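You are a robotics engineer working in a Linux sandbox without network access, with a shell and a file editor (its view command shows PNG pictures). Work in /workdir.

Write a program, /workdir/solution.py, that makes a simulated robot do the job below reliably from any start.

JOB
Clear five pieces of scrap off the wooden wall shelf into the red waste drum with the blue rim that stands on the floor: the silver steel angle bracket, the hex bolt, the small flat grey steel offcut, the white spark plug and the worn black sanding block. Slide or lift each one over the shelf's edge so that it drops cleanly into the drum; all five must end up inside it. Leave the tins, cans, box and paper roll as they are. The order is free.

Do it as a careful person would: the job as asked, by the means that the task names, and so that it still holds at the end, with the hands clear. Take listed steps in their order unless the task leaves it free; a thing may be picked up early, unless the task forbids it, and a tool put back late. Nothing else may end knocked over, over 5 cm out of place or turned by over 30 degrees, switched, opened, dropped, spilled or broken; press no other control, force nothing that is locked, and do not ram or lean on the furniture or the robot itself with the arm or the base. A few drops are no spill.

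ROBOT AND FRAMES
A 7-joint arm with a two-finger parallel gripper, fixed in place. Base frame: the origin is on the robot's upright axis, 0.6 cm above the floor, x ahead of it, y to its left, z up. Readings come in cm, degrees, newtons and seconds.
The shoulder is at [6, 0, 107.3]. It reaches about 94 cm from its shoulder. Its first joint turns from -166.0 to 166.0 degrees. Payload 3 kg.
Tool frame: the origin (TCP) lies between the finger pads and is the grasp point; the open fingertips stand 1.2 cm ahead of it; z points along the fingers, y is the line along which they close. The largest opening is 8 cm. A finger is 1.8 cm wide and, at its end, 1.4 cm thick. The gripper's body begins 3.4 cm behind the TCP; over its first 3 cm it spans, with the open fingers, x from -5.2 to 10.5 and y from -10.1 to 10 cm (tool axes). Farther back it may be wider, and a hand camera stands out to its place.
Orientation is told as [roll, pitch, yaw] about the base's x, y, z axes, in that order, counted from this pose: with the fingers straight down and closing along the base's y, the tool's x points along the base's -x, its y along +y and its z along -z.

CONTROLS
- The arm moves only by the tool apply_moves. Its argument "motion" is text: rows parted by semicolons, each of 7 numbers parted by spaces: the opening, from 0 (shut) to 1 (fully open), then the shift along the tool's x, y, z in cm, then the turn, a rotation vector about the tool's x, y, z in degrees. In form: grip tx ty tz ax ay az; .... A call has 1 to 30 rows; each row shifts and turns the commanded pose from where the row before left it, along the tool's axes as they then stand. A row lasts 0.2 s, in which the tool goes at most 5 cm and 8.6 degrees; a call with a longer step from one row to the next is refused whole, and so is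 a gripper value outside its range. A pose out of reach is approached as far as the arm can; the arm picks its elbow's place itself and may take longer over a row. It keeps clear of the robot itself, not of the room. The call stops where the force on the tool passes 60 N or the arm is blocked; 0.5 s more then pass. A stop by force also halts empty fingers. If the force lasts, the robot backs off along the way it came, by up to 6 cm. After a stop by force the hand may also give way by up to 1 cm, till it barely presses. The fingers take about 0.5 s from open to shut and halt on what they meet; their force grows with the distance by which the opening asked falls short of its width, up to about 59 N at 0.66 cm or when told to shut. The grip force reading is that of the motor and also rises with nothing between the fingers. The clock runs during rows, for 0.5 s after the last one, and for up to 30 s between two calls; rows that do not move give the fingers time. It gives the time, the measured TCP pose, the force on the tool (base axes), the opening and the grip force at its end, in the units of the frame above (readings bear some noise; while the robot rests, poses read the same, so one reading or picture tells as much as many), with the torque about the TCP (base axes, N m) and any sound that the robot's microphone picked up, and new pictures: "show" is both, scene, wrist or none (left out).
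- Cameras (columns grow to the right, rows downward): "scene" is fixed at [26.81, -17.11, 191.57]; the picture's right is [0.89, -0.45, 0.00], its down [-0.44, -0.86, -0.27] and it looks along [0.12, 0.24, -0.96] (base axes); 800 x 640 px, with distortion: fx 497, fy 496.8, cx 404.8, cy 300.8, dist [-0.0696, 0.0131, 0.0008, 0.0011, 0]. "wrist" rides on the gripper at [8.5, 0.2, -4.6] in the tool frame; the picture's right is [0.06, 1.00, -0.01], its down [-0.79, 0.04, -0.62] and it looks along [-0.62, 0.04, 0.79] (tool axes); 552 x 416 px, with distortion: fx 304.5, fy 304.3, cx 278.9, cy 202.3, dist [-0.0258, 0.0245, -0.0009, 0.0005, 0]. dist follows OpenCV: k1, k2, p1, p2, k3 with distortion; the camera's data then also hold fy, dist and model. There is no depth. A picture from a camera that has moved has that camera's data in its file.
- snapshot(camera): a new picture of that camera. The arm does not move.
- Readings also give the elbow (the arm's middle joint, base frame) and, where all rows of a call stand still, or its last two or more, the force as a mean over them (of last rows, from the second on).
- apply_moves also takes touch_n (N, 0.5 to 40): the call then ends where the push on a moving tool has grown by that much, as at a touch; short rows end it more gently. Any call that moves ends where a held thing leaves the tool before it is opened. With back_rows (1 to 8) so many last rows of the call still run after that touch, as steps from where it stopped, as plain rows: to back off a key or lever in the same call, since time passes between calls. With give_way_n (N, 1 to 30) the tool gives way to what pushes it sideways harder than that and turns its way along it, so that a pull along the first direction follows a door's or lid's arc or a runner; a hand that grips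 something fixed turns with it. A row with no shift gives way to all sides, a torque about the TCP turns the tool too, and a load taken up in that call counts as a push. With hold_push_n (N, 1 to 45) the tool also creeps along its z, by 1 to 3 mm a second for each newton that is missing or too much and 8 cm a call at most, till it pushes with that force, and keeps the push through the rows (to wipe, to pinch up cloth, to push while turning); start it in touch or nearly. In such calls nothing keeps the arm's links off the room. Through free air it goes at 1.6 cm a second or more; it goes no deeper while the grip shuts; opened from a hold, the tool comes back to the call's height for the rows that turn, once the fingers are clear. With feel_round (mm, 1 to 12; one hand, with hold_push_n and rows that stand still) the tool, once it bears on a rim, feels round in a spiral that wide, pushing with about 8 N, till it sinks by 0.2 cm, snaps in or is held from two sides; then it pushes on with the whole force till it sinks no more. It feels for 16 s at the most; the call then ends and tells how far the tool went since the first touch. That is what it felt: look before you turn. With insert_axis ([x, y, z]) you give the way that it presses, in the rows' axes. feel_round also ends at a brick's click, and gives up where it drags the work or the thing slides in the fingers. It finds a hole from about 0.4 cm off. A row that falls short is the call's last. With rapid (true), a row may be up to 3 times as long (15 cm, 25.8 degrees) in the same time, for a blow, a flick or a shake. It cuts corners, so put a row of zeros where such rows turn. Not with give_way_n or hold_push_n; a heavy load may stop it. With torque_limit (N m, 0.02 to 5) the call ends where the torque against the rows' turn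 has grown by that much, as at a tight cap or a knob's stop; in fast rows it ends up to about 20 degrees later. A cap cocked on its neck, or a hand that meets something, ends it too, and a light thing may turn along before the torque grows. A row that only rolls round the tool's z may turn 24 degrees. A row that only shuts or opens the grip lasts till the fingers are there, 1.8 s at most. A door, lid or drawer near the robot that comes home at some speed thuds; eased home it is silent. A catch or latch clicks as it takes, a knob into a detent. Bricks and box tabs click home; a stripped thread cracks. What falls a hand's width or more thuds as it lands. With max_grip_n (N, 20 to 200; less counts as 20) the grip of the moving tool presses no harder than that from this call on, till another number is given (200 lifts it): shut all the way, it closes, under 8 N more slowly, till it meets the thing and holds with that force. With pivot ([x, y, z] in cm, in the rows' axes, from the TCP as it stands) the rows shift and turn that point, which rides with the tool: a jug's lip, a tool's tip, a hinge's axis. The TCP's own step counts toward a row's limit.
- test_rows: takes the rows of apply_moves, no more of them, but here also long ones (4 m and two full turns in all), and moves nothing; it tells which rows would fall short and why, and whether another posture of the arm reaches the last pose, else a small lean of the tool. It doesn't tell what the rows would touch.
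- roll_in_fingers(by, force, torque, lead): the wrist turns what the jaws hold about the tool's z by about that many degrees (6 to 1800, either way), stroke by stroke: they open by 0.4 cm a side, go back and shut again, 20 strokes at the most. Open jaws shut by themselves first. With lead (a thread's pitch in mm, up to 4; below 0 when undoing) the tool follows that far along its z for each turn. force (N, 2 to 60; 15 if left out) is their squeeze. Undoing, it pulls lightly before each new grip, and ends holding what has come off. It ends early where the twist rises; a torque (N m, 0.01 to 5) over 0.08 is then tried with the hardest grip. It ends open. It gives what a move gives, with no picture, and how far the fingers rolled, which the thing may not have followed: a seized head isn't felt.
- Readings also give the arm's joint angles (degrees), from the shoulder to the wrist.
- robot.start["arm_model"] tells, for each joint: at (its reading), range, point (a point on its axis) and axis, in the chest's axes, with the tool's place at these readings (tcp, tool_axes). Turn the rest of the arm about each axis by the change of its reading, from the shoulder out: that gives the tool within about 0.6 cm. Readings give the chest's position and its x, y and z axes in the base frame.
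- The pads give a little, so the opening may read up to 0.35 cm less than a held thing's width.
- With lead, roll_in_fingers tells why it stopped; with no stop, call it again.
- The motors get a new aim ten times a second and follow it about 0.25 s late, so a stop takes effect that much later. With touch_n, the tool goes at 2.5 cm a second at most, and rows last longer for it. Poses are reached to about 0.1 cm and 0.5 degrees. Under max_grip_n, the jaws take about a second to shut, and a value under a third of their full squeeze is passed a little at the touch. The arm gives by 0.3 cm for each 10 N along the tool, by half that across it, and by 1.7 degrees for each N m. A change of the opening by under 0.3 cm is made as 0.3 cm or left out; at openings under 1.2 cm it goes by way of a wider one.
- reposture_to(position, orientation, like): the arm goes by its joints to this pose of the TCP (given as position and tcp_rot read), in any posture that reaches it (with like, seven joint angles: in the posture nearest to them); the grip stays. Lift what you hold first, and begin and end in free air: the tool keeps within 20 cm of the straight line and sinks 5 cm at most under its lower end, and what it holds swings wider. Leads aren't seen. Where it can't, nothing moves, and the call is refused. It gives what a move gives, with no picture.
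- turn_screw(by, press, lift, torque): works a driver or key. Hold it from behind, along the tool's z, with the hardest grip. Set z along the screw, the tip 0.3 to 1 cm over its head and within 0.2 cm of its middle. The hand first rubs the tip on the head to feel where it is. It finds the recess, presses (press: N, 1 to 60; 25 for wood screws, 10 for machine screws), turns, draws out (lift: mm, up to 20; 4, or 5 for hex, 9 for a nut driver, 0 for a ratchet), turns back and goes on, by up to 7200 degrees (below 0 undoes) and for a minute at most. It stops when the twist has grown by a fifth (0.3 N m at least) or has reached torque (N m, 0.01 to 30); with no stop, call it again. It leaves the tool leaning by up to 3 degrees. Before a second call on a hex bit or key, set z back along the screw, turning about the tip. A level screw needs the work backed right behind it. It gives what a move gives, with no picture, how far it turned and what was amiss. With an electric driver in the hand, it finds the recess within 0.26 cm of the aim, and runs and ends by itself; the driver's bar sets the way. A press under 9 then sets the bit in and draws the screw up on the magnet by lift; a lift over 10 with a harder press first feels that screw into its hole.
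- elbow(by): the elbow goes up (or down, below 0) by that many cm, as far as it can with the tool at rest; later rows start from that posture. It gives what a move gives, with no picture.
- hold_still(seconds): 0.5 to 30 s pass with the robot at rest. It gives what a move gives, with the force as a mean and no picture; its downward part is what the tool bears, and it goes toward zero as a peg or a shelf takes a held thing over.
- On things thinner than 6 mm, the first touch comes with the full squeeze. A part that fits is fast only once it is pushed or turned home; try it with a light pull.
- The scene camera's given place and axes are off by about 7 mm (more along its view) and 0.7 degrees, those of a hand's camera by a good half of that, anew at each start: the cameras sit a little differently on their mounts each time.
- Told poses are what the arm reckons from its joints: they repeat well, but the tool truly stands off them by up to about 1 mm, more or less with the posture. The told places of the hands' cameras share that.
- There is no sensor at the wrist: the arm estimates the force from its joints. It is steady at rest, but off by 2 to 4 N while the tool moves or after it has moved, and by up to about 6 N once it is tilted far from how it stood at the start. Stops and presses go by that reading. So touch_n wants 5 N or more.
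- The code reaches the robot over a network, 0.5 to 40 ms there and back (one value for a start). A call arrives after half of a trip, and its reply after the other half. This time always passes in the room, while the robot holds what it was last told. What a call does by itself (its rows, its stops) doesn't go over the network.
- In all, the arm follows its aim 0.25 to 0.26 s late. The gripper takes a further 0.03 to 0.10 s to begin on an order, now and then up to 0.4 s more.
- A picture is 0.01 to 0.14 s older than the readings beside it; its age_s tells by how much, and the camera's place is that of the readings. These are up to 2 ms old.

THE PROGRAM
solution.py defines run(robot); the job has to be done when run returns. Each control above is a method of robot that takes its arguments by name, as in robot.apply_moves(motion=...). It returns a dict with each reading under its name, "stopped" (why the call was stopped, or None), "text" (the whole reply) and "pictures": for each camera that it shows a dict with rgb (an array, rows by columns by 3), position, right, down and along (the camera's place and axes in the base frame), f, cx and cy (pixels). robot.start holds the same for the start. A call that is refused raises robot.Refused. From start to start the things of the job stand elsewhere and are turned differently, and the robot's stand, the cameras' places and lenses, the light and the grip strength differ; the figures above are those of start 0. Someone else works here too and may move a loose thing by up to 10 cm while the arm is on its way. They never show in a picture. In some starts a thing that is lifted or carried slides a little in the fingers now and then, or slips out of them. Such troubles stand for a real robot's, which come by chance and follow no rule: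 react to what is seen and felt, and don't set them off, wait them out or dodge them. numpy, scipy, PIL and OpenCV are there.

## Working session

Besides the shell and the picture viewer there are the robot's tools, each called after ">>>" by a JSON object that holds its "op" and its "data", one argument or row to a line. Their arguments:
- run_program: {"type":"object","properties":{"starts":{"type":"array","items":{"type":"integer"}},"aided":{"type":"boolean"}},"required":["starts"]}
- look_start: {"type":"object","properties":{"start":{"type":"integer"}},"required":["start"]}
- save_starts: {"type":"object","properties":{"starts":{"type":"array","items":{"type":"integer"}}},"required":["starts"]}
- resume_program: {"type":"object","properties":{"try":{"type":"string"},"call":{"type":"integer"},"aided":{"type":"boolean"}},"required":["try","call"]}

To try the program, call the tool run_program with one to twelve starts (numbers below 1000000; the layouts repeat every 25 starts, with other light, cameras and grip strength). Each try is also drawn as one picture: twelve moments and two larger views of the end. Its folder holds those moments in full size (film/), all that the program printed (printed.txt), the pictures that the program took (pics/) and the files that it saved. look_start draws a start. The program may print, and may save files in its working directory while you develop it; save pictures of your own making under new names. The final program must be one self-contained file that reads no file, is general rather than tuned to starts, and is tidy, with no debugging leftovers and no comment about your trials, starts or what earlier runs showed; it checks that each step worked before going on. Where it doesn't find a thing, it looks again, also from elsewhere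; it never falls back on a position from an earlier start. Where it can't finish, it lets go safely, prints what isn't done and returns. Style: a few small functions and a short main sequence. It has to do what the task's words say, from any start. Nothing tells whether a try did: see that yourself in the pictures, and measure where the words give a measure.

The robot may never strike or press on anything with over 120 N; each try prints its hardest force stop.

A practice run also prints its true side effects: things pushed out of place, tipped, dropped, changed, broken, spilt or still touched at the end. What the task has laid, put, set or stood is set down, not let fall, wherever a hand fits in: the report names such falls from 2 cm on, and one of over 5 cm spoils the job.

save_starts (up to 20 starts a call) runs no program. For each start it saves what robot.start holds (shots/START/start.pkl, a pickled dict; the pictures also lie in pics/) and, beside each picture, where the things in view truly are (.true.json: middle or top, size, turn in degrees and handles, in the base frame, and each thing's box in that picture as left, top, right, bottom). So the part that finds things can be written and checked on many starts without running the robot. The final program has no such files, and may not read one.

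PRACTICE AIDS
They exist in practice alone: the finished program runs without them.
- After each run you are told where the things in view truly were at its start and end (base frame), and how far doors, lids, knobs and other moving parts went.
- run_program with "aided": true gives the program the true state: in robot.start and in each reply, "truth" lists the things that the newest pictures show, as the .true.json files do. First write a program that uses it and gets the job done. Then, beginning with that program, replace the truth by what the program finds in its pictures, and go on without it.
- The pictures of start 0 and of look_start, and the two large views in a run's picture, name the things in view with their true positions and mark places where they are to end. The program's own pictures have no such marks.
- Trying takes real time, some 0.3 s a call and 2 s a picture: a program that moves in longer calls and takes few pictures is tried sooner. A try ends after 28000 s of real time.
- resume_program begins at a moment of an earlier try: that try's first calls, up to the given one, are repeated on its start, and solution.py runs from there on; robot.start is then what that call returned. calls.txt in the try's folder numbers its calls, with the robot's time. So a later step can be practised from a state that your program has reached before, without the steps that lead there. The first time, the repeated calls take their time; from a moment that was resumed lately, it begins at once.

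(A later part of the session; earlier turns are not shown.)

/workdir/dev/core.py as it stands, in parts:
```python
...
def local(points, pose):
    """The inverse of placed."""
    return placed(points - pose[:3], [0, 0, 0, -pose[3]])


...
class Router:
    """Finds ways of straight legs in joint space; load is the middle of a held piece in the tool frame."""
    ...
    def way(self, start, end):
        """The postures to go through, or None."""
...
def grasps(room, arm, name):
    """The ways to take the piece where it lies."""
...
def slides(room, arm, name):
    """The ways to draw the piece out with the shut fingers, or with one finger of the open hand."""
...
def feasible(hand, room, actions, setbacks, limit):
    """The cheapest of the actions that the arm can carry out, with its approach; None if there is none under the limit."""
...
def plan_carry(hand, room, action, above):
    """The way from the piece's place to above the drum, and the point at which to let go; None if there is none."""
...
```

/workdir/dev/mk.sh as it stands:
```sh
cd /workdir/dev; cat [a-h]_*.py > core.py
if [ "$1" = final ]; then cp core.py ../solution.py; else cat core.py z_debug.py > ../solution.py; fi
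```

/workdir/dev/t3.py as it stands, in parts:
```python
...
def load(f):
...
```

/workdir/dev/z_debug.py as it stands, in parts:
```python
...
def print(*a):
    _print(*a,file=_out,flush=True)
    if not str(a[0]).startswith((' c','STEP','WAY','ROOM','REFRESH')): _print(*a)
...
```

```bash
cd /workdir/dev; cat g_hand.py h_main.py z_debug.py
```

```text
# ---------------------------------------------------------------- moving and looking

# Where the hand's camera stands, what it looks at, and what is up for it, in the shelf's frame.
INWARD = (0, 1, 0)
MIDDLE_STATIONS = [((55, -18, 30), (75, 15, 0), UP), ((85, -12, 40), (62, 14, 0), UP)]
OUTER_STATIONS = [((45, -12, 38), (28, 14, 0), INWARD), ((16, -14, 32), (36, 15, 0), UP),
                  ((90, -18, 28), (108, 14, 0), UP), ((118, -12, 34), (102, 14, 0), INWARD),
                  ((95, -30, 35), (105, -20, -35), INWARD)]


class Hand:
    """The robot as the rest of the program uses it."""

    def __init__(self, robot):
        self.robot, self.arm, self.reading, self.opening = robot, Arm(robot.start), robot.start, 8.0

    @property
    def position(self):
        return np.array(self.reading["position"], float)

    @property
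    def gap(self):
        return self.reading["finger_gap"]

    @property
    def posture(self):
        p, R = pose_of(self.reading)
        return self.arm.solve(p[None], R[None], self.reading["joint angles"])[0][0]

    def send(self, steps, **options):
        rows = (" ".join(f"{x:.4f}" for x in (self.opening / 8, *step)) for step in steps)
        self.reading = self.robot.apply_moves(motion=";".join(rows), **options)
        return not self.reading["stopped"]

    def move(self, point, axes=None, step=1.0, **options):
        """Go straight to the point by step cm a row, turning the tool to the axes; False if it doesn't get there."""
        p, R = pose_of(self.reading)
        twist = Rotation.from_matrix(R.T @ (R if axes is None else axes)).as_rotvec(degrees=True)
        count = int(min(max(np.linalg.norm(point - p) / step, np.linalg.norm(twist) / 4), 29)) + 1
        shifts = Rotation.from_rotvec(-np.outer(range(count), twist) / count, degrees=True).apply((point - p) @ R)
        return self.send(np.c_[shifts, np.tile(twist, (count, 1))] / count, **options) and np.linalg.norm(self.position - point) < 1

    def travel(self, postures):
        """Go through the postures by the joints; False if the arm is stopped or what it holds is gone."""
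        if postures is None:
            return False
        laden = self.holds()
        for q, p, R in zip(postures, *self.arm.tool(np.array(postures))):
            angles = Rotation.from_matrix(R @ FINGERS_DOWN).as_euler("xyz", degrees=True)
            try:
                self.reading = self.robot.reposture_to(position=p.tolist(), orientation=angles.tolist(), like=q.tolist())
            except self.robot.Refused:
                return False
            if self.reading["stopped"] or laden and not self.holds():
                return False
        return True

    def grip(self, opening):
        self.opening = opening
        self.send(np.zeros((3, 6)))

    def holds(self):
        return self.opening == 0 and self.gap > 0.15

    def views(self):
        balls = self.arm.balls(self.posture[None], self.arm.hand(self.gap))[0]
        return [View(camera, picture, balls) for camera, picture in self.reading["pictures"].items()]

    def look(self, show="both"):
        self.send(np.zeros((2, 6)), show=show)
        return self.views()


def view_from(hand, room, station, show):
    """Pictures from a station, drawn in towards the robot as far as need be; none if the arm can't get there."""
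    eye, target, upward = station
    eyes = placed(np.linspace(eye, (70, -15, 42), 20), room.shelf)
    along = unit(placed(target, room.shelf) - eyes)
    right = unit(np.cross(turn("z", room.shelf[3]) @ upward, along))
    R = np.stack([right, np.cross(along, right), along], -1) @ hand.arm.lens_axes
    q, there = hand.arm.postures(eyes - R @ hand.arm.lens, R)
    router = Router(room, hand.arm, hand.arm.hand(hand.gap))
    there &= router.spare(q) > 1.5
    return hand.look(show) if there.any() and hand.travel(router.way(hand.posture, q[there.argmax()])) else []


def tour(hand, room, stations):
    return [view for station, show in zip(stations, itertools.cycle(("wrist", "both"))) for view in view_from(hand, room, station, show)]


def survey(hand):
    score, shelf = rough_shelf([view for view in hand.views() if view.camera == "scene"])
    room = Room(shelf)
    hand.move(hand.position + UP * max(0, shelf[2] + 31 - hand.position[2]), step=2)
    views = tour(hand, room, MIDDLE_STATIONS)
    room.shelf = rough_shelf(views)[1]
    views += tour(hand, room, OUTER_STATIONS)
    room.learn(views)
    return room


# ---------------------------------------------------------------- the job

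def effort(hand, actions):
    """How far the hand has to go and turn to each action, in cm."""
    p, R = pose_of(hand.reading)
    turns = Rotation.from_matrix(R.T @ np.array([action.R for action in actions])).magnitude()
    return np.linalg.norm([action.p for action in actions] - (p + 5.5 * R[:, 2]), axis=1) + 12 * turns


def feasible(hand, room, actions, setbacks, limit):
    """The cheapest of the actions that the arm can carry out, with its approach; None if there is none under the limit."""
    actions = [action for action in actions if action.cost + setbacks[action.name, action.kind] < limit]
    if not actions:
        return None
    away = effort(hand, actions)
    cost = [action.cost + setbacks[action.name, action.kind] for action in actions] + np.minimum(away / 8, 1.5) + away / 200
    order = np.argsort(cost)[:1500]
    q, there = hand.arm.postures(np.array([actions[k].p for k in order]), np.array([actions[k].R for k in order]))
    there &= clearance(hand.arm.balls(q, np.zeros((0, 4))), everything(room)) > 0.5
    for k in order[there][:25]:
        if way_in := approach(room, hand.arm, actions[k]):
            return actions[k], *way_in
    return None


def next_step(hand, room, setbacks):
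    takes = [action for name in room.pieces for action in grasps(room, hand.arm, name)]
    return (feasible(hand, room, takes, setbacks, 3.5)
            or feasible(hand, room, takes + [action for name in room.pieces for action in slides(room, hand.arm, name)], setbacks, 30))


def come_down(hand, room, action, above):
    """Bring the fingers to the action's place, by touch if they are to bear there; False if they meet something sooner."""
    bears = action.kind == DRAG or action.p[2] + lowest_tip(action.R, action.gap)[2] < room.shelf[2] + 0.3
    if not all(hand.move(point, action.R, 0.5, touch_n=10) for point in (above, action.p + UP * 0.5 * bears)):
        return False
    if bears:
        hand.move(action.p - UP * 0.6, action.R, 0.1, touch_n=6)
    return True


def plan_carry(hand, room, action, above):
    """The way from the piece's place to above the drum, and the point at which to let go; None if there is none."""
    pose = room.things.pop(action.name)
    piece = piece_balls(action.name, pose)
    balls = np.vstack([hand.arm.hand(action.width), np.c_[(piece[:, :3] - action.p) @ action.R, piece[:, 3]]])
    router = Router(room, hand.arm, balls, (pose[:3] - action.p) @ action.R)
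    room.things[action.name] = pose
    start = hand.arm.solve(above[None], action.R[None], hand.posture)[0][0]
    options = sorted(releases(router), key=lambda option: option[0] + abs(option[1][6] - start[6]) / 150)
    for _, gate, point in options[:3]:
        if way := router.way(start, gate):
            return way, point
    return None


def discard(hand, room, action, hover, above):
    """Take the piece and let it drop into the drum; True if it got there."""
    plan = plan_carry(hand, room, action, above)
    if plan and come_down(hand, room, action, above):
        hand.grip(0)
    if not (hand.holds() and action.width / 2 < hand.gap < action.gap - 0.3):
        hand.grip(action.gap)
        hand.move(above)
        hand.move(hover)
        return False
    way, point = plan
    del room.things[action.name]
    if not (hand.move(above) and hand.holds() and hand.travel(way)):
        return False
    gate = hand.position
    hand.move(point, touch_n=12)
    hand.grip(8)
    hand.move(gate, step=3)
    return True


def slide(hand, room, action, hover, above):
    if come_down(hand, room, action, above):
        if action.kind == DRAG:
            hand.move(hand.position - UP * 0.3)
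        hand.move(hand.position + action.shift, step=0.5, touch_n=20)
    gone = (hand.position - action.p) * [1, 1, 0]
    room.things[action.name] = room.things[action.name] + np.r_[gone, 0]
    hover, above, _ = approach(room, hand.arm, action._replace(p=action.p + gone, shift=np.zeros(3))) or (above + gone, above + gone, None)
    hand.move(above)
    hand.move(hover)


def run(robot):
    hand = Hand(robot)
    room = survey(hand)
    left, setbacks = list(SCRAP), collections.Counter()
    for _ in range(30):
        step = next_step(hand, room, setbacks)
        if step is None:
            break
        action, hover, above, posture = step
        before = room.things[action.name]
        router = Router(room, hand.arm, np.vstack([hand.arm.hand(hand.gap)[:FINGER_BALLS], hand.arm.hand(action.gap)]))
        if np.linalg.norm(hover - hand.position) > 3 or effort(hand, [action._replace(p=hand.position + 5.5 * pose_of(hand.reading)[1][:, 2])])[0] > 3:
            if not hand.travel(router.way(hand.posture, posture)):
                setbacks[action.name, action.kind] += 2
            hand.opening = action.gap
            room.refresh(hand.look(), action.name)
            continue
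        hand.opening = action.gap
        hand.move(hover, action.R)
        if action.kind != TAKE:
            slide(hand, room, action, hover, above)
        elif discard(hand, room, action, hover, above):
            left.remove(action.name)
            continue
        room.refresh(hand.look(), action.name)
        moved = np.linalg.norm((room.things.get(action.name, before) - before)[:2])
        setbacks[action.name, action.kind] += 0.3 if action.kind != TAKE and moved > np.linalg.norm(action.shift) / 3 else 3
    print("not done:", left)


# ---- development only
import pickle, time, traceback
np.set_printoptions(suppress=True, precision=2, linewidth=200)
_print=print; _out=open('debug.txt','w')
def print(*a):
    _print(*a,file=_out,flush=True)
    if not str(a[0]).startswith((' c','STEP','WAY','ROOM','REFRESH')): _print(*a)
_NM={'steel bracket':BRACKET,'hex bolt':BOLT,'steel offcut':OFFCUT,'spark plug':PLUG,'sanding block':BLOCK}
_D={'log':[],'n':0,'room':None,'truth':{},'rooms':[]}
class _Spy:
    def __init__(s,robot): s.r=robot; s.start=robot.start; s.Refused=robot.Refused; _D['log'].append(robot.start)
    def __getattr__(s,k):
        def f(**kw):
            try: r=getattr(s.r,k)(**kw)
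            except s.Refused as e: print('REFUSED',k,e); raise
            for l in r['text'].split('\n'):
                if 'leant' in l or 'left the tool' in l or 'blocked' in l or 'short' in l: print('! c%d'%(_D['n']+1),l[:90])
            _D['n']+=1; r['call']=(k,kw); _D['log'].append(r)
            for t in r.get('truth') or []: _D['truth'][_NM.get(t['name'],t['name'])]=t
            if 'position' in r:
                p=np.array(r['position']); p=p if _D['room'] is None else local(p,_D['room'].shelf)
                print(' c%d t%.1f rows%d'%(_D['n'],r['t'],kw.get('motion','').count(';')+1),{a:b for a,b in kw.items() if a not in('motion','like','position','orientation')} or ('' if k=='apply_moves' else k),p,'F',r['contact_force'],'gap',r['finger_gap'],r['gripper_force'],(r['stopped'] or '').split('; the commanded')[0].replace('the force on the tool changed by as much as was asked','TOUCH'),[ (a,r[a]) for a in r if 'sound' in a or 'heard' in a] or '')
            return r
        return f
def _draw(v,room):
    im=v.rgb[:,:,::-1].copy()
    for parts,pose in [(SHAPES[n],p) for n,p in room.things.items()]+[(SHELF,room.shelf)]+([([upright(room.drum[3],0)],[*room.drum[:3],0])] if room.drum is not None else []):
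        for part in parts:
            P=placed(part,pose)
            if ((P-v.origin)@v.axes[2]).min()>1: cv2.polylines(im,[cv2.convexHull((v.pixels(P)*16).astype(np.int32))],True,(0,255,0),1,cv2.LINE_AA,4)
    return im
def _wrap(owner,name,after):
    f=getattr(owner,name) if not isinstance(owner,dict) else owner[name]
    def g(*a,**k):
        t=time.process_time(); r=f(*a,**k); after(r,time.process_time()-t,*a); return r
    if isinstance(owner,dict): owner[name]=g
    else: setattr(owner,name,g)
def _room(r,t,room,views,*a):
    _D['room']=room; print('ROOM t%.0f'%t,room.shelf,'drum',None if room.drum is None else (local(room.drum[:3],room.shelf),round(room.drum[3],1)),{n:tuple(local(p[:3],room.shelf)[:2].round(1).tolist()) for n,p in room.things.items()}); _D['was']=dict(room.things)
    _D['rooms'].append((_D['n'],pickle.dumps(room.__dict__)))
def _refresh(r,t,room,views,*a):
    o=[]
    for n in set(room.things)|set(_D['was']):
        p,w=room.things.get(n),_D['was'].get(n)
        if p is None: o.append(n+' gone')
        elif w is None or np.abs(p-w).max()>1e-6:
            T=_D['truth'].get(n.split(',')[0])
            o.append('%s d=%s agree %.2f'%(n,'new' if w is None else (p-w)[[0,1,3]],room.agreement(views,n,p))+(' err %s'%(p[:2]-T['centre'][:2]) if T else ''))
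    print('REFRESH t%.1f'%t,o); _D['was']=dict(room.things); _D['rooms'].append((_D['n'],pickle.dumps(room.__dict__)))
    for v in views:
        if v.camera=='wrist': cv2.imwrite('fit_%03d.jpg'%_D['n'],_draw(v,room))
def _step(r,t,hand,room,*a):
    if r is None: print('STEP none t%.1f'%t); return
    a=r[0]; z=np.array([0,0,0,room.shelf[3]])
    print('STEP t%.1f'%t,a.kind,a.name,'cost %.1f'%a.cost,'at',local(a.p,room.things[a.name]).round(1),'z',local(a.R[:,2],z)[:2],'cam %.0f'%bearing(local(a.R[:,0],z)),'gap %.1f'%a.gap,'spare %.1f'%room_for_hand(room,a.name,carried(hand.arm.hand(a.gap),a.p[None],a.R[None]))[0],'' if a.kind==TAKE else 'SHIFT %s'%local(a.shift,z)[:2])
def _way(r,t,ro,start,end):
    if r is None: print('WAY none t%.1f'%t); return
    W=[start,*r]; q=np.vstack([np.linspace(a,b,30) for a,b in zip(W,W[1:])]); p,R=ro.arm.tool(q); o=''
    if ro.load is not None: P=p+R@ro.load; d=np.linalg.norm(np.diff(P,axis=0),axis=1); o='hazard %.0f of %.0f cm'%(d@hazard(ro.room,P[1:]),d.sum())
    print('WAY t%.1f'%t,[tuple(x) for x in local(ro.arm.tool(np.array(W))[0],ro.room.shelf).round().astype(int).tolist()],'spare %.1f'%ro.spare(q).min(),o)
_wrap(Router,'way',_way)
_wrap(Room,'learn',_room); _wrap(Room,'refresh',_refresh); _wrap(globals(),'next_step',_step)
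_run=run
def run(robot):
    try: _run(_Spy(robot))
    except Exception: print(traceback.format_exc())
    for r in _D['log']:
        for c in (r.get('pictures') or {}).values(): c['rgb']=cv2.imencode('.png',c['rgb'])[1]
    pickle.dump((_D['log'],_D['rooms']),open('log2.pkl','wb'))
```

```bash
cd /workdir/dev; cat t12.py rp.py sheet.py; cat > t13.py <<'E'
import sys,pickle,time
from core import *
import core
np.set_printoptions(suppress=True, precision=2, linewidth=200)
for S in sys.argv[1:]:
    hand,room,T=pickle.load(open(f'rooms/{S}.pkl','rb'))
    print('== start',S,'drum',local(room.drum[:3],room.shelf),room.drum[3])
    for name in room.pieces:
        t=time.process_time(); g=grasps(room,hand.arm,name); t1=time.process_time()
        f=feasible(hand,room,g,collections.Counter(),30); t2=time.process_time()
        s='%-14s at %s n=%d t=%.1f/%.1f '%(name,local(room.things[name][:3],room.shelf)[:2],len(g),t1-t,t2-t1)
        if f:
            a,hover,above,q=f
            s+='take cost %.1f'%a.cost
            r=Router(room,hand.arm,hand.arm.hand(a.gap)); w=r.way(hand.posture,q); t3=time.process_time()
            s+=' way %s t=%.1f'%(w and len(w),t3-t2)
            class H: arm=hand.arm; posture=q
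            pl=plan_carry(H,room,a,above); t4=time.process_time()
            s+=' carry %s z %s t=%.1f'%(pl and len(pl[0]),pl and round(pl[1][2]-room.drum[2]),t4-t3)
        if not f or f[0].cost>3.5:
            t=time.process_time(); sl=slides(room,hand.arm,name); f=feasible(hand,room,sl,collections.Counter(),30)
            s+=' | slides %d t=%.1f %s'%(len(sl),time.process_time()-t, f and (f[0].kind,round(f[0].cost,1),f[0].gap))
        print(s,flush=True)
E
sh mk.sh; timeout 550 python t13.py 3 5
```

```text
# offline survey test on all logged surveys -> rooms/S.pkl
from rp import *
import glob,sys,os
from t5 import compare,draw
def surveys():
    for f in sorted(glob.glob('../runs/00[45]*/log.pkl')):
        if 'start33' not in f: yield f.split('/')[2],f
    seen=set()
    for f in sorted(glob.glob('../runs/*/log2.pkl'))[::-1]:
        d=f.split('/')[2]
        if d[4:] not in seen: seen.add(d[4:]); yield d,f
def get(d,f):
    if f.endswith('log.pkl'):
        log=pickle.load(open(f,'rb')); hand=Hand(Fake(log[0]))
    else: hand,_,log=replay(d,0)
    views=[]; T={t['name']:t for t in log[0].get('truth') or []}
    for k,r in enumerate([r for r in log[1:] if r.get('pictures')][:7]):
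        hand.reading=r; views+=[v for v in hand.views() if v.camera=='wrist' or not f.endswith('log.pkl') or k in(0,5)]
        T.update({t['name']:t for t in r.get('truth') or []})
    return hand,views,T
if __name__=='__main__':
  os.makedirs('rooms',exist_ok=True)
  for d,f in surveys():
    if len(sys.argv)>1 and not any(d.startswith(a) or d.endswith('start'+a) for a in sys.argv[1:]): continue
    hand,views,T=get(d,f)
    if not T: continue
    room=Room(None); t=time.time(); room.learn(views)
    print(d,'t%.0f'%(time.time()-t),compare(room,T),'| agree',' '.join('%s %.2f'%(n[-4:],a) for n,p in room.things.items() if (a:=room.agreement(views,n,p))<.65),flush=True)
    hand.robot=None; hand.reading={k:v for k,v in hand.reading.items() if k!='pictures'}
    pickle.dump((hand,room,T),open(f'rooms/{d[9:]}.pkl','wb'))
from core import *
import pickle,time
np.set_printoptions(suppress=True,precision=2,linewidth=200)
class Fake:
    def __init__(s,st): s.start=st
def replay(d,n):
    """hand and room as they were after call n"""
    log,rooms=pickle.load(open(f'/workdir/runs/{d}/log2.pkl','rb'))
    for r in log:
        for c in (r.get('pictures') or {}).values(): c['rgb']=cv2.imdecode(c['rgb'],1)
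    hand=Hand(Fake(log[0])); hand.reading=log[n]
    room=Room.__new__(Room); R=[r for k,r in rooms if k<=n]
    if R: room.__dict__.update(pickle.loads(R[-1]))
    return hand,room,log
import sys,glob,cv2,numpy as np
d=sys.argv[1]; F=sorted(glob.glob(f'/workdir/runs/{d}/fit_*.jpg'))
if len(sys.argv)>2: F=[f for f in F if int(f[-7:-4]) in map(int,sys.argv[2:])]
I=[]
for f in F:
    im=cv2.imread(f); cv2.putText(im,f[-7:-4],(5,20),0,.7,(0,255,255),2); I.append(im)
n=min(3,len(I))
while len(I)%n: I.append(I[0]*0)
S=np.vstack([np.hstack(I[i:i+n]) for i in range(0,len(I),n)])
if len(I)>4: S=cv2.resize(S,None,fx=.75,fy=.75,interpolation=cv2.INTER_AREA)
cv2.imwrite('/workdir/pics/sheet.png',S)
== start 3 drum [110.24 -29.84 -32.64] 17.95580907482337
sanding block  at [37.77 27.3 ] n=4 t=0.0/0.0  | slides 3837 t=1.8 ('drag', np.float64(6.1), 0)
angle bracket  at [109.68  17.15] n=89 t=0.0/0.0 take cost 3.0 way 1 t=0.4 carry 3 z -14 t=0.9
steel offcut   at [102.49  17.06] n=40 t=0.0/0.0 take cost 3.3 way 1 t=0.4 carry 3 z -11 t=0.9
spark plug     at [77.08 12.61] n=12 t=0.0/0.0 take cost 5.1 way 1 t=0.3 carry 3 z -14 t=0.9 | slides 2408 t=2.2 ('drag', np.float64(4.6), 8)
hex bolt       at [97.31  5.92] n=120 t=0.0/0.0 take cost 0.1 way 1 t=0.4 carry 2 z -14 t=0.8
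== start 5 drum [111.92  -7.02 -34.66] 18.102547049383084
sanding block  at [40.54  8.85] n=689 t=0.0/0.1 take cost 0.3 way 2 t=0.5 carry 5 z -14 t=1.1
angle bracket  at [107.25  11.91] n=171 t=0.0/0.0 take cost 3.1 way 1 t=0.4 carry 4 z -11 t=0.8
spark plug     at [77.23  3.89] n=286 t=0.0/0.0 take cost 0.6 way 1 t=0.4 carry 5 z -14 t=1.0
steel offcut   at [95.15  1.43] n=336 t=0.0/0.0 take cost 0.0 way 1 t=0.2 carry 4 z -14 t=0.9
hex bolt       at [96.99  6.26] n=76 t=0.0/0.0 take cost 1.3 way 1 t=0.3 carry 5 z -11 t=0.9
```

>>> {"op": "run_program", "data": {
  "starts": [5,3,8,12],
  "aided": true
}}

```text
start 5: the program ran to its end; ended at 247 s after 115 calls; force stops 0; side effects: none; picture: runs/023_start5/film.png
truly, at the start (base frame, cm): steel bracket middle [68.6, 18.3, 94.5], turned 90.0 degrees; waste drum middle [59.6, 0.9, 27.9], turned 61.0 degrees; hex bolt middle [57.3, 20.8, 92.9], turned -24.0 degrees; steel offcut middle [52.6, 18.4, 92.2], turned 72.0 degrees; spark plug middle [40.7, 31.9, 92.8], turned -41.0 degrees; sanding block middle [16.2, 59.7, 93.7], turned -117.0 degrees; seam sealer tin middle [41.6, 46.2, 99.0], turned -73.0 degrees; zinc spray can middle [31.2, 65.9, 102.0], turned -67.0 degrees; combination spanner middle [42.1, 65.7, 128.0], turned 50.0 degrees; combination spanner middle [38.0, 69.3, 128.5], turned -129.0 degrees; combination spanner middle [33.8, 72.9, 129.0], turned -132.0 degrees; cavity wax can middle [51.9, 53.3, 102.0], turned -15.0 degrees; combination spanner middle [29.7, 76.5, 129.5], turned 140.0 degrees; abrasive discs box middle [60.5, 39.2, 105.5], turned -28.0 degrees; combination spanner middle [25.5, 80.1, 129.9], turned -41.0 degrees
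truly, at the end (base frame, cm): steel bracket middle [67.8, 0.6, 3.0], turned 95.0 degrees; waste drum middle [59.7, 0.9, 27.9], turned 61.0 degrees; hex bolt middle [62.8, -8.3, 1.7], turned 65.0 degrees; steel offcut middle [47.5, -5.5, 0.9], turned 169.0 degrees; sanding block middle [53.6, -6.1, 2.5], turned 84.0 degrees
not done: []

start 3: the program ran to its end; ended at 317 s after 137 calls; force stops 0; side effects: none; picture: runs/023_start3/film.png
truly, at the start (base frame, cm): steel bracket middle [73.5, -40.7, 94.6], turned -7.0 degrees; waste drum middle [26.4, -43.5, 29.0], turned -60.0 degrees; hex bolt middle [61.8, -29.0, 92.9], turned -79.0 degrees; steel offcut middle [73.1, -33.6, 92.2], turned -41.0 degrees; spark plug middle [67.3, -8.4, 92.9], turned -86.0 degrees; sanding block middle [80.6, 31.5, 93.8], turned -169.0 degrees; zinc spray can middle [71.6, 20.7, 102.1], turned -28.0 degrees; seam sealer tin middle [63.8, 4.2, 99.1], turned -133.0 degrees; combination spanner middle [84.0, 18.8, 128.6], turned -176.0 degrees; combination spanner middle [83.8, 24.3, 129.0], turned -179.0 degrees; combination spanner middle [84.3, 13.3, 128.1], turned 3.0 degrees; combination spanner middle [83.5, 29.8, 129.5], turned 94.0 degrees; combination spanner middle [83.3, 35.3, 130.0], turned -88.0 degrees; cavity wax can middle [78.5, -1.5, 102.1], turned -126.0 degrees; combination spanner middle [83.0, 40.8, 130.5], turned 168.0 degrees; stone chip tin middle [65.0, 49.5, 95.6], turned -59.0 degrees
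truly, at the end (base frame, cm): steel bracket middle [25.8, -29.3, 3.1], turned -14.0 degrees; waste drum middle [26.4, -43.5, 29.0], turned -60.0 degrees; hex bolt middle [14.6, -49.5, 1.7], turned -160.0 degrees; steel offcut middle [29.2, -36.0, 1.0], turned -106.0 degrees; spark plug middle [35.3, -34.9, 1.7], turned 87.0 degrees; sanding block middle [32.2, -44.2, 2.6], turned 65.0 degrees
not done: []

start 8: the program ran to its end; ended at 268 s after 123 calls; force stops 0; side effects: none; picture: runs/023_start8/film.png
truly, at the start (base frame, cm): steel bracket middle [85.9, -4.1, 95.4], turned -55.0 degrees; waste drum middle [70.6, -14.5, 29.0], turned -41.0 degrees; hex bolt middle [65.9, 12.3, 93.8], turned -39.0 degrees; steel offcut middle [59.0, 11.6, 93.1], turned -75.0 degrees; spark plug middle [57.0, 30.3, 93.7], turned -51.0 degrees; sanding block middle [28.4, 56.4, 94.6], turned -27.0 degrees; seam sealer tin middle [45.4, 43.3, 99.9], turned -20.0 degrees; cavity wax can middle [62.6, 40.1, 102.9], turned -41.0 degrees; abrasive discs box middle [72.3, 28.7, 106.4], turned -49.0 degrees; zinc spray can middle [52.7, 56.8, 102.9], turned -14.0 degrees; primer can middle [76.9, 19.3, 102.9], turned -68.0 degrees
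truly, at the end (base frame, cm): waste drum middle [70.6, -14.5, 29.0], turned -41.0 degrees; hex bolt middle [75.3, -11.3, 2.5], turned -89.0 degrees; sanding block middle [68.8, -14.5, 3.4], turned -100.0 degrees
not done: []

start 12: the program ran to its end; ended at 234 s after 100 calls; force stops 0; side effects: none; picture: runs/023_start12/film.png
truly, at the start (base frame, cm): steel bracket middle [77.7, 0.8, 93.9], turned -169.0 degrees; waste drum middle [40.5, -18.0, 30.8], turned -33.0 degrees; hex bolt middle [58.0, 17.9, 92.3], turned -38.0 degrees; steel offcut middle [34.9, 34.5, 91.6], turned 168.0 degrees; spark plug middle [41.6, 29.3, 92.2], turned -45.0 degrees; sanding block middle [21.9, 53.0, 93.1], turned -58.0 degrees; abrasive discs box middle [60.7, 32.2, 104.9], turned -78.0 degrees; masking paper roll middle [90.2, 12.4, 127.4], turned -28.0 degrees; primer can middle [73.4, 31.1, 101.4], turned -22.0 degrees; cavity wax can middle [53.5, 43.4, 101.4], turned 3.0 degrees
truly, at the end (base frame, cm): steel bracket middle [36.7, -19.9, 2.8], turned 90.0 degrees; waste drum middle [40.5, -18.0, 30.8], turned -33.0 degrees; hex bolt middle [48.1, -26.1, 1.2], turned -15.0 degrees; steel offcut middle [37.6, -15.9, 1.0], turned 93.0 degrees; spark plug middle [39.2, 28.7, 92.2], turned -46.0 degrees; sanding block middle [29.6, -15.9, 2.0], turned 85.0 degrees
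! c63 stopped in row 4: the held thing left the tool; the commanded pose is now the measured one
not done: ['spark plug']
```

```bash
cd /workdir; cut -c1-210 runs/023_start12/debug.txt
```

```text
 c1 t1.3 rows1  [ 54.86   5.06 123.35] F [0.0, -0.1, 0.1] gap 7.99 0.1  
WAY t0.2 [(86, -6, 31), (82, -8, 35), (63, -12, 32), (60, -10, 27)] spare 2.9 
 c2 t2.4 rows1 reposture_to [ 50.47   6.16 127.44] F [-1.9, -1.1, 0.0] gap 7.99 0.0  
 c3 t3.9 rows1 reposture_to [ 34.15  17.31 123.63] F [-2.9, 0.0, -0.7] gap 7.99 0.1  
 c4 t4.8 rows1 reposture_to [ 33.29  20.41 119.37] F [-0.9, -1.8, -1.0] gap 7.99 0.1  
 c5 t5.8 rows2 {'show': 'wrist'} [ 33.29  20.4  119.39] F [-0.8, -1.8, -1.1] gap 7.99 0.0  
WAY t0.2 [(60, -10, 27), (61, -11, 29), (79, -5, 36)] spare 4.2 
 c6 t7.0 rows1 reposture_to [ 33.22  19.27 121.21] F [-3.0, 0.8, 1.8] gap 7.99 0.1  
 c7 t9.8 rows1 reposture_to [ 50.35  10.15 127.59] F [-1.5, -0.3, -0.3] gap 7.99 0.0  
 c8 t10.7 rows2 {'show': 'both'} [ 50.33  10.16 127.6 ] F [-1.5, -0.2, -0.2] gap 7.99 0.1  
WAY t0.3 [(95, -4, 36), (46, -2, 35), (43, -4, 33)] spare 2.8 
 c9 t15.1 rows1 reposture_to [ 15.87  45.62 127.27] F [-0.5, -1.2, 0.3] gap 7.99 0.1  
 c10 t16.0 rows1 reposture_to [ 12.55  46.25 124.65] F [-1.4, -1.7, -0.2] gap 7.99 0.0  
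 c11 t16.9 rows2 {'show': 'wrist'} [ 12.59  46.25 124.67] F [-1.3, -1.7, -0.4] gap 7.99 0.0  
WAY t0.2 [(43, -4, 33), (42, -4, 36), (30, -7, 36), (26, -6, 29)] spare 1.5 
 c12 t18.0 rows1 reposture_to [ 11.67  46.47 128.09] F [-1.6, -1.9, -0.6] gap 7.99 0.0  
 c13 t19.6 rows1 reposture_to [  0.77  52.9  127.58] F [-1.0, -1.0, 0.0] gap 7.99 0.1  
 c14 t20.9 rows1 reposture_to [ -1.13  56.57 121.23] F [-1.5, -0.3, -0.4] gap 7.99 0.0  
 c15 t21.8 rows2 {'show': 'both'} [ -1.12  56.58 121.2 ] F [-1.3, -0.4, -0.4] gap 7.99 0.1  
WAY t0.3 [(26, -6, 29), (29, -5, 33), (51, 4, 38), (92, -9, 34), (95, -10, 25)] spare 1.5 
 c16 t23.1 rows1 reposture_to [  1.88  55.24 124.75] F [-0.8, -0.4, -1.1] gap 7.99 0.0  
 c17 t24.5 rows1 reposture_to [ 23.97  46.55 129.69] F [-2.0, -0.9, -0.6] gap 7.99 0.0  
 c18 t26.7 rows1 reposture_to [ 44.46   9.06 125.67] F [-1.0, 0.0, -0.3] gap 7.99 0.1  
 c19 t27.7 rows1 reposture_to [ 45.89   5.95 117.5 ] F [-2.3, 0.1, -0.4] gap 7.99 0.1  
 c20 t28.7 rows2 {'show': 'wrist'} [ 45.89   5.95 117.49] F [-2.2, -0.1, -0.5] gap 7.99 0.1  
WAY t0.2 [(95, -10, 25), (96, -11, 30), (106, -8, 34), (107, -4, 31)] spare 2.0 
 c21 t29.8 rows1 reposture_to [ 46.     3.82 122.32] F [-2.0, -0.5, -0.7] gap 7.99 0.0  
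 c22 t31.5 rows1 reposture_to [ 55.12   0.05 126.14] F [-1.9, -0.3, -0.7] gap 7.99 0.0  
 c23 t32.4 rows1 reposture_to [ 58.79   1.33 122.61] F [-2.2, 0.2, -0.5] gap 7.99 0.0  
 c24 t33.3 rows2 {'show': 'both'} [ 58.77   1.33 122.61] F [-2.5, -0.6, 0.0] gap 7.99 0.1  
WAY t0.2 [(107, -4, 31), (106, -6, 33), (96, -25, 27)] spare 2.0 
 c25 t34.5 rows1 reposture_to [ 56.48   1.6  124.76] F [-0.9, -0.3, -0.6] gap 7.99 0.1  
 c26 t36.3 rows1 reposture_to [ 36.45  -6.05 118.64] F [-0.9, 0.2, -0.3] gap 7.99 0.0  
 c27 t37.2 rows2 {'show': 'wrist'} [ 36.47  -6.08 118.63] F [-1.0, 0.1, -0.6] gap 7.99 0.2  
ROOM t13 [-15.92  80.72  91.57 -44.71] drum (array([109.53, -30.18, -28.1 ]), np.float64(17.6)) {'box': (88.6, 19.4), 'big tin': (66.6, 13.1), 'sanding block': (46.5, 6.9), 'can 1': (50.2, 16.6), 'can 2': (75.5
STEP t0.2 take angle bracket cost 0.5 at [6.8 0.  3.8] z [0. 0.] cam -34 gap 2.2 spare 6.0 
WAY t0.5 [(98, -25, 27), (119, 4, 9)] spare 3.1 
 c28 t53.2 rows1 reposture_to [119.22   3.5    9.31] F [-2.1, -0.2, -1.0] gap 7.99 0.1  
 c29 t54.5 rows2 {'show': 'both'} [119.21   3.51   9.32] F [-2.2, 0.0, -0.8] gap 2.24 0.1  
REFRESH t0.1 ['angle bracket d=[-0.19  0.26  0.15] agree 0.90 err [0.05 0.17]']
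STEP t0.2 take angle bracket cost 0.5 at [ 6.8 -0.   3.8] z [0. 0.] cam -34 gap 2.2 spare 6.0 
 c30 t55.6 rows1  [118.91   3.64   9.37] F [-1.8, -0.5, -0.3] gap 2.24 0.1  
WAY t0.6 [(119, 4, 7), (97, 4, 10), (109, -13, 5), (108, -30, -12)] spare 2.7 hazard 23 of 71 cm
 c31 t58.2 rows5 {'touch_n': 10} [118.88   3.56   6.89] F [-1.9, 0.8, 0.7] gap 2.24 0.1  
 c32 t60.1 rows7 {'touch_n': 10} [118.84   3.59   3.88] F [-1.3, 0.0, 1.1] gap 2.24 0.0  
 c33 t61.5 rows3  [118.82   3.59   3.86] F [-2.0, 0.1, 1.0] gap 0.49 41.9  
 c34 t62.8 rows4  [118.93   3.52   7.02] F [-1.7, 0.2, -2.8] gap 0.49 41.9  
 c35 t64.8 rows1 reposture_to [97.19  4.15 10.04] F [-1.6, -0.2, -4.0] gap 0.49 42.0  
 c36 t66.8 rows1 reposture_to [109.33 -12.99   4.94] F [-1.8, 1.0, -3.6] gap 0.49 42.0  
 c37 t68.5 rows1 reposture_to [108.44 -29.67 -12.09] F [-1.5, 0.5, -2.7] gap 0.49 42.0  
 c38 t80.0 rows28 {'touch_n': 12} [108.45 -28.18 -39.21] F [-1.9, -0.6, -2.0] gap 0.49 42.2  
 c39 t81.5 rows3  [108.48 -28.19 -39.21] F [-1.8, 0.4, 0.5] gap 7.99 0.1  [('heard', 'thud')]
 c40 t84.1 rows10  [108.47 -29.54 -11.99] F [-1.3, 0.3, 0.4] gap 7.99 0.0  
STEP t0.1 take hex bolt cost 1.1 at [-0.6 -0.   1.5] z [-0.47 -0.04] cam -175 gap 3.0 spare 2.3 
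WAY t0.4 [(108, -30, -12), (116, -11, 7), (99, 7, 7)] spare 3.2 
 c41 t86.8 rows1 reposture_to [115.69 -10.78   7.19] F [-1.4, -0.2, 0.1] gap 7.99 0.0  
 c42 t88.9 rows1 reposture_to [99.06  7.44  6.97] F [-1.8, -1.5, -0.2] gap 7.99 0.0  
 c43 t90.8 rows2 {'show': 'both'} [98.97  7.48  6.97] F [-2.3, -1.7, 0.2] gap 3.04 0.0  
REFRESH t0.1 ['angle bracket gone', 'hex bolt d=[ 0.07 -0.05 -0.74] agree 0.77 err [-0.03 -0.11]']
STEP t0.1 take hex bolt cost 1.2 at [-0.6  0.   1.5] z [-0.47 -0.04] cam -175 gap 3.0 spare 2.2 
 c44 t91.8 rows1  [99.08  7.42  6.98] F [-2.2, -1.1, 0.0] gap 3.04 0.1  
WAY t0.4 [(98, 7, 4), (112, -20, 8), (114, -34, -12)] spare 2.6 hazard 22 of 57 cm
 c45 t94.7 rows7 {'touch_n': 10} [97.68  7.37  4.32] F [-0.8, -1.2, -0.2] gap 3.04 0.0  
 c46 t96.4 rows6 {'touch_n': 10} [96.21  7.21  2.01] F [-1.3, -2.9, -0.7] gap 3.04 0.1  
 c47 t99.1 rows12 {'touch_n': 6} [96.15  7.25  1.34] F [-2.0, -0.8, -0.1] gap 3.04 0.1 stopped in row 11: TOUCH 
 c48 t100.4 rows3  [96.16  7.24  1.37] F [-2.2, -0.7, 0.1] gap 1.06 42.0  
 c49 t101.7 rows4  [97.75  7.28  4.29] F [-0.8, -0.7, -0.9] gap 1.06 42.7  
 c50 t104.0 rows1 reposture_to [111.83 -20.32   7.5 ] F [-2.0, -0.7, 0.1] gap 1.06 42.2  
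 c51 t106.7 rows1 reposture_to [113.99 -34.57 -12.14] F [-0.4, -0.6, -1.0] gap 1.06 41.7  
 c52 t120.5 rows30 {'touch_n': 12} [110.43 -32.78 -45.15] F [-1.9, 0.4, 0.0] gap 1.06 41.9  
 c53 t122.0 rows3  [110.44 -32.78 -45.15] F [-1.8, 0.4, 0.7] gap 7.99 0.1  [('heard', 'thud, thud')]
 c54 t124.9 rows12  [114.03 -34.58 -12.11] F [-2.4, -0.3, -1.1] gap 7.99 0.1  
STEP t0.1 take spark plug cost 1.3 at [-1.  -0.   1.4] z [0.04 0.36] cam 84 gap 2.9 spare 2.7 
WAY t0.4 [(114, -35, -12), (91, -6, 7), (77, 1, 7)] spare 4.1 
 c55 t130.2 rows1 reposture_to [90.6  -6.15  6.86] F [-1.5, -1.2, 1.1] gap 7.99 0.1  
 c56 t132.1 rows1 reposture_to [76.75  0.64  6.93] F [-1.2, -1.2, 0.5] gap 7.99 0.1  
 c57 t133.2 rows2 {'show': 'both'} [76.75  0.63  6.9 ] F [-0.7, -0.9, 0.5] gap 2.9 0.0  
REFRESH t0.1 ['spark plug d=[0.   0.03 0.8 ] agree 0.87 err [-0.1  -0.14]', 'hex bolt gone']
STEP t0.1 take spark plug cost 1.3 at [-1.   0.   1.4] z [0.03 0.36] cam 85 gap 2.9 spare 2.8 
 c58 t134.2 rows1  [76.75  0.64  7.02] F [-1.0, -1.6, -0.6] gap 2.9 0.1  
WAY t0.3 [(77, 1, 4), (91, -3, 6), (103, -22, -5), (115, -34, -12)] spare 1.9 hazard 35 of 59 cm
 c59 t137.0 rows7 {'touch_n': 10} [76.85  0.69  3.71] F [-1.3, -0.5, -0.5] gap 2.9 0.1  
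 c60 t138.8 rows6 {'touch_n': 10} [76.99  2.86  1.95] F [-1.0, 0.8, -0.9] gap 2.9 0.1  
 c61 t141.1 rows12 {'touch_n': 6} [76.98  2.78  1.35] F [-2.4, -1.3, 2.0] gap 2.94 0.2 stopped in row 9: TOUCH 
 c62 t142.4 rows3  [76.99  2.77  1.35] F [-1.7, -0.8, 1.0] gap 1.02 42.2  
! c63 stopped in row 4: the held thing left the tool; the commanded pose is now the measured one
 c63 t143.8 rows4  [76.8   0.63  3.71] F [-1.3, 1.1, -0.6] gap 0.0 30.9 stopped in row 4: the held thing left the tool 
 c64 t144.7 rows2 {'show': 'both'} [76.8   0.65  3.7 ] F [-1.3, 1.1, -0.7] gap 0.0 30.1  
REFRESH t0.0 ['spark plug gone']
STEP t0.1 take sanding block cost 2.8 at [-4.2  0.   2. ] z [ 0.36 -0.04] cam -6 gap 8.0 spare 2.9 
WAY t0.4 [(77, 1, 4), (77, 1, 8), (74, 3, 18), (58, 7, 27), (34, 4, 26), (38, 5, 12), (40, 8, 8)] spare 2.1 
 c65 t146.2 rows1 reposture_to [76.63  1.12  7.47] F [-2.5, -1.4, 0.5] gap 0.0 30.8  
 c66 t147.4 rows1 reposture_to [73.76  3.12 18.34] F [-2.2, -0.1, -0.7] gap 0.0 30.2  
 c67 t148.8 rows1 reposture_to [58.47  7.18 26.94] F [-0.8, 0.7, -0.4] gap 0.0 30.7  
 c68 t151.0 rows1 reposture_to [34.01  4.33 25.58] F [-2.4, 0.7, -0.3] gap 0.0 30.2  
 c69 t154.2 rows1 reposture_to [37.77  5.26 11.91] F [-0.9, 1.4, -0.2] gap 0.0 30.7  
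 c70 t155.2 rows1 reposture_to [40.35  8.04  7.51] F [-2.0, 1.9, -1.3] gap 0.0 30.7  
 c71 t156.5 rows2 {'show': 'both'} [40.34  8.04  7.51] F [-2.2, 1.6, -0.9] gap 7.99 0.1  
REFRESH t0.1 ['sanding block d=[-0.11  0.18 -0.27] agree 0.99 err [-0.01  0.05]']
STEP t0.1 take sanding block cost 2.7 at [-4.2  0.   2. ] z [ 0.36 -0.04] cam -6 gap 8.0 spare 3.0 
 c72 t157.4 rows1  [40.16  8.11  7.59] F [-2.4, 0.7, -0.7] gap 7.99 0.0  
WAY t0.5 [(41, 8, 5), (45, 7, 23), (103, -16, 28), (117, -30, -12)] spare 2.4 hazard 60 of 130 cm
 c73 t160.0 rows5 {'touch_n': 10} [40.99  8.08  5.38] F [-1.4, 0.8, -1.8] gap 7.99 0.1  
 c74 t162.1 rows8 {'touch_n': 10} [42.3   7.88  2.  ] F [-0.9, 1.0, 0.5] gap 7.99 0.1  
 c75 t163.9 rows3  [42.26  7.85  2.02] F [0.5, 0.1, -0.4] gap 6.2 40.2  
 c76 t165.3 rows4  [40.95  8.    5.37] F [-1.0, 0.8, -2.2] gap 6.2 40.7  
 c77 t166.4 rows1 reposture_to [45.07  6.96 23.46] F [-2.8, 2.2, -0.9] gap 6.2 40.7  
 c78 t169.2 rows1 reposture_to [103.31 -16.58  27.53] F [-1.7, 0.7, -2.3] gap 6.2 40.4  
 c79 t173.2 rows1 reposture_to [116.85 -30.51 -12.15] F [-2.5, -1.7, -1.6] gap 6.2 40.5  
 c80 t187.5 rows30 {'touch_n': 12} [108.16 -32.04 -45.14] F [-1.4, -0.8, -0.5] gap 6.2 40.8  
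 c81 t188.8 rows3  [108.16 -32.04 -45.14] F [-2.1, -0.8, 0.3] gap 7.99 0.1  [('heard', 'thud')]
 c82 t191.7 rows12  [116.91 -30.45 -12.02] F [-1.6, -1.6, -1.0] gap 7.99 0.0  
STEP t0.5 take steel offcut cost 4.3 at [-0.4 -0.   1.5] z [0.25 0.4 ] cam -123 gap 4.8 spare 0.9 
WAY t0.3 [(117, -30, -12), (101, -8, 10), (76, -5, 6), (68, 0, 7)] spare 2.7 
 c83 t194.5 rows1 reposture_to [101.35  -7.93   9.61] F [-1.0, 0.0, -0.4] gap 7.99 0.1  
 c84 t196.2 rows1 reposture_to [76.23 -4.79  5.69] F [-2.0, 0.8, 0.1] gap 7.99 0.1  
 c85 t197.2 rows1 reposture_to [68.06 -0.47  7.01] F [-1.5, 0.6, -0.8] gap 7.99 0.0  
 c86 t198.3 rows2 {'show': 'both'} [68.04 -0.48  7.  ] F [-1.1, 0.2, -0.8] gap 4.79 0.0  
REFRESH t0.0 ['steel offcut d=[0.06 0.   0.88] agree 0.90 err [0.09 0.01]', 'sanding block gone']
STEP t0.6 take steel offcut cost 4.4 at [-0.4 -0.   1.5] z [0.25 0.4 ] cam -122 gap 4.8 spare 0.9 
 c87 t199.8 rows1  [68.08 -0.35  6.99] F [-1.8, 0.5, 0.0] gap 4.79 0.0  
WAY t0.3 [(68, 2, 2), (72, 0, 4), (80, 1, 5), (85, 6, 5), (118, -21, 5), (111, -29, -12)] spare 0.6 hazard 43 of 83 cm
 c88 t203.2 rows10 {'touch_n': 10} [68.13  1.68  2.5 ] F [-1.9, 1.2, 0.2] gap 4.79 0.0  
 c89 t204.5 rows4 {'touch_n': 10} [69.01  3.23  2.  ] F [-1.8, 1.1, 0.7] gap 4.79 0.0  
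 c90 t207.1 rows12 {'touch_n': 6} [68.95  3.23  1.4 ] F [-3.4, 0.3, 0.6] gap 4.79 0.0 stopped in row 11: TOUCH 
 c91 t208.4 rows3  [68.98  3.29  1.39] F [-2.7, 0.7, -1.2] gap 1.75 42.0  
 c92 t209.5 rows3  [68.14  1.74  2.48] F [-1.3, 1.6, -1.0] gap 1.75 42.3  
 c93 t210.5 rows1 reposture_to [72.05  0.47  3.66] F [-2.9, 1.2, -1.3] gap 1.75 41.5  
 c94 t211.6 rows1 reposture_to [80.48  1.3   4.71] F [-2.2, 0.5, 0.0] gap 1.72 41.8  
 c95 t212.6 rows1 reposture_to [85.47  6.42  5.04] F [-2.1, 1.4, -0.2] gap 1.72 42.3  
 c96 t215.1 rows1 reposture_to [117.49 -21.29   5.41] F [-1.9, -0.1, -0.3] gap 1.72 41.9  
 c97 t218.8 rows1 reposture_to [111.2  -29.35 -12.09] F [-0.7, 0.9, -0.7] gap 1.72 42.2  
 c98 t230.2 rows28 {'touch_n': 12} [110.02 -31.69 -39.13] F [-1.0, 0.4, 0.9] gap 1.72 41.9  
 c99 t231.8 rows3  [110.02 -31.69 -39.13] F [-0.9, 0.5, 0.9] gap 7.99 0.0  [('heard', 'thud')]
 c100 t234.3 rows10  [111.36 -29.21 -12.07] F [-2.5, -0.5, -1.1] gap 7.99 0.1  
STEP none t0.0
not done: ['spark plug']
```

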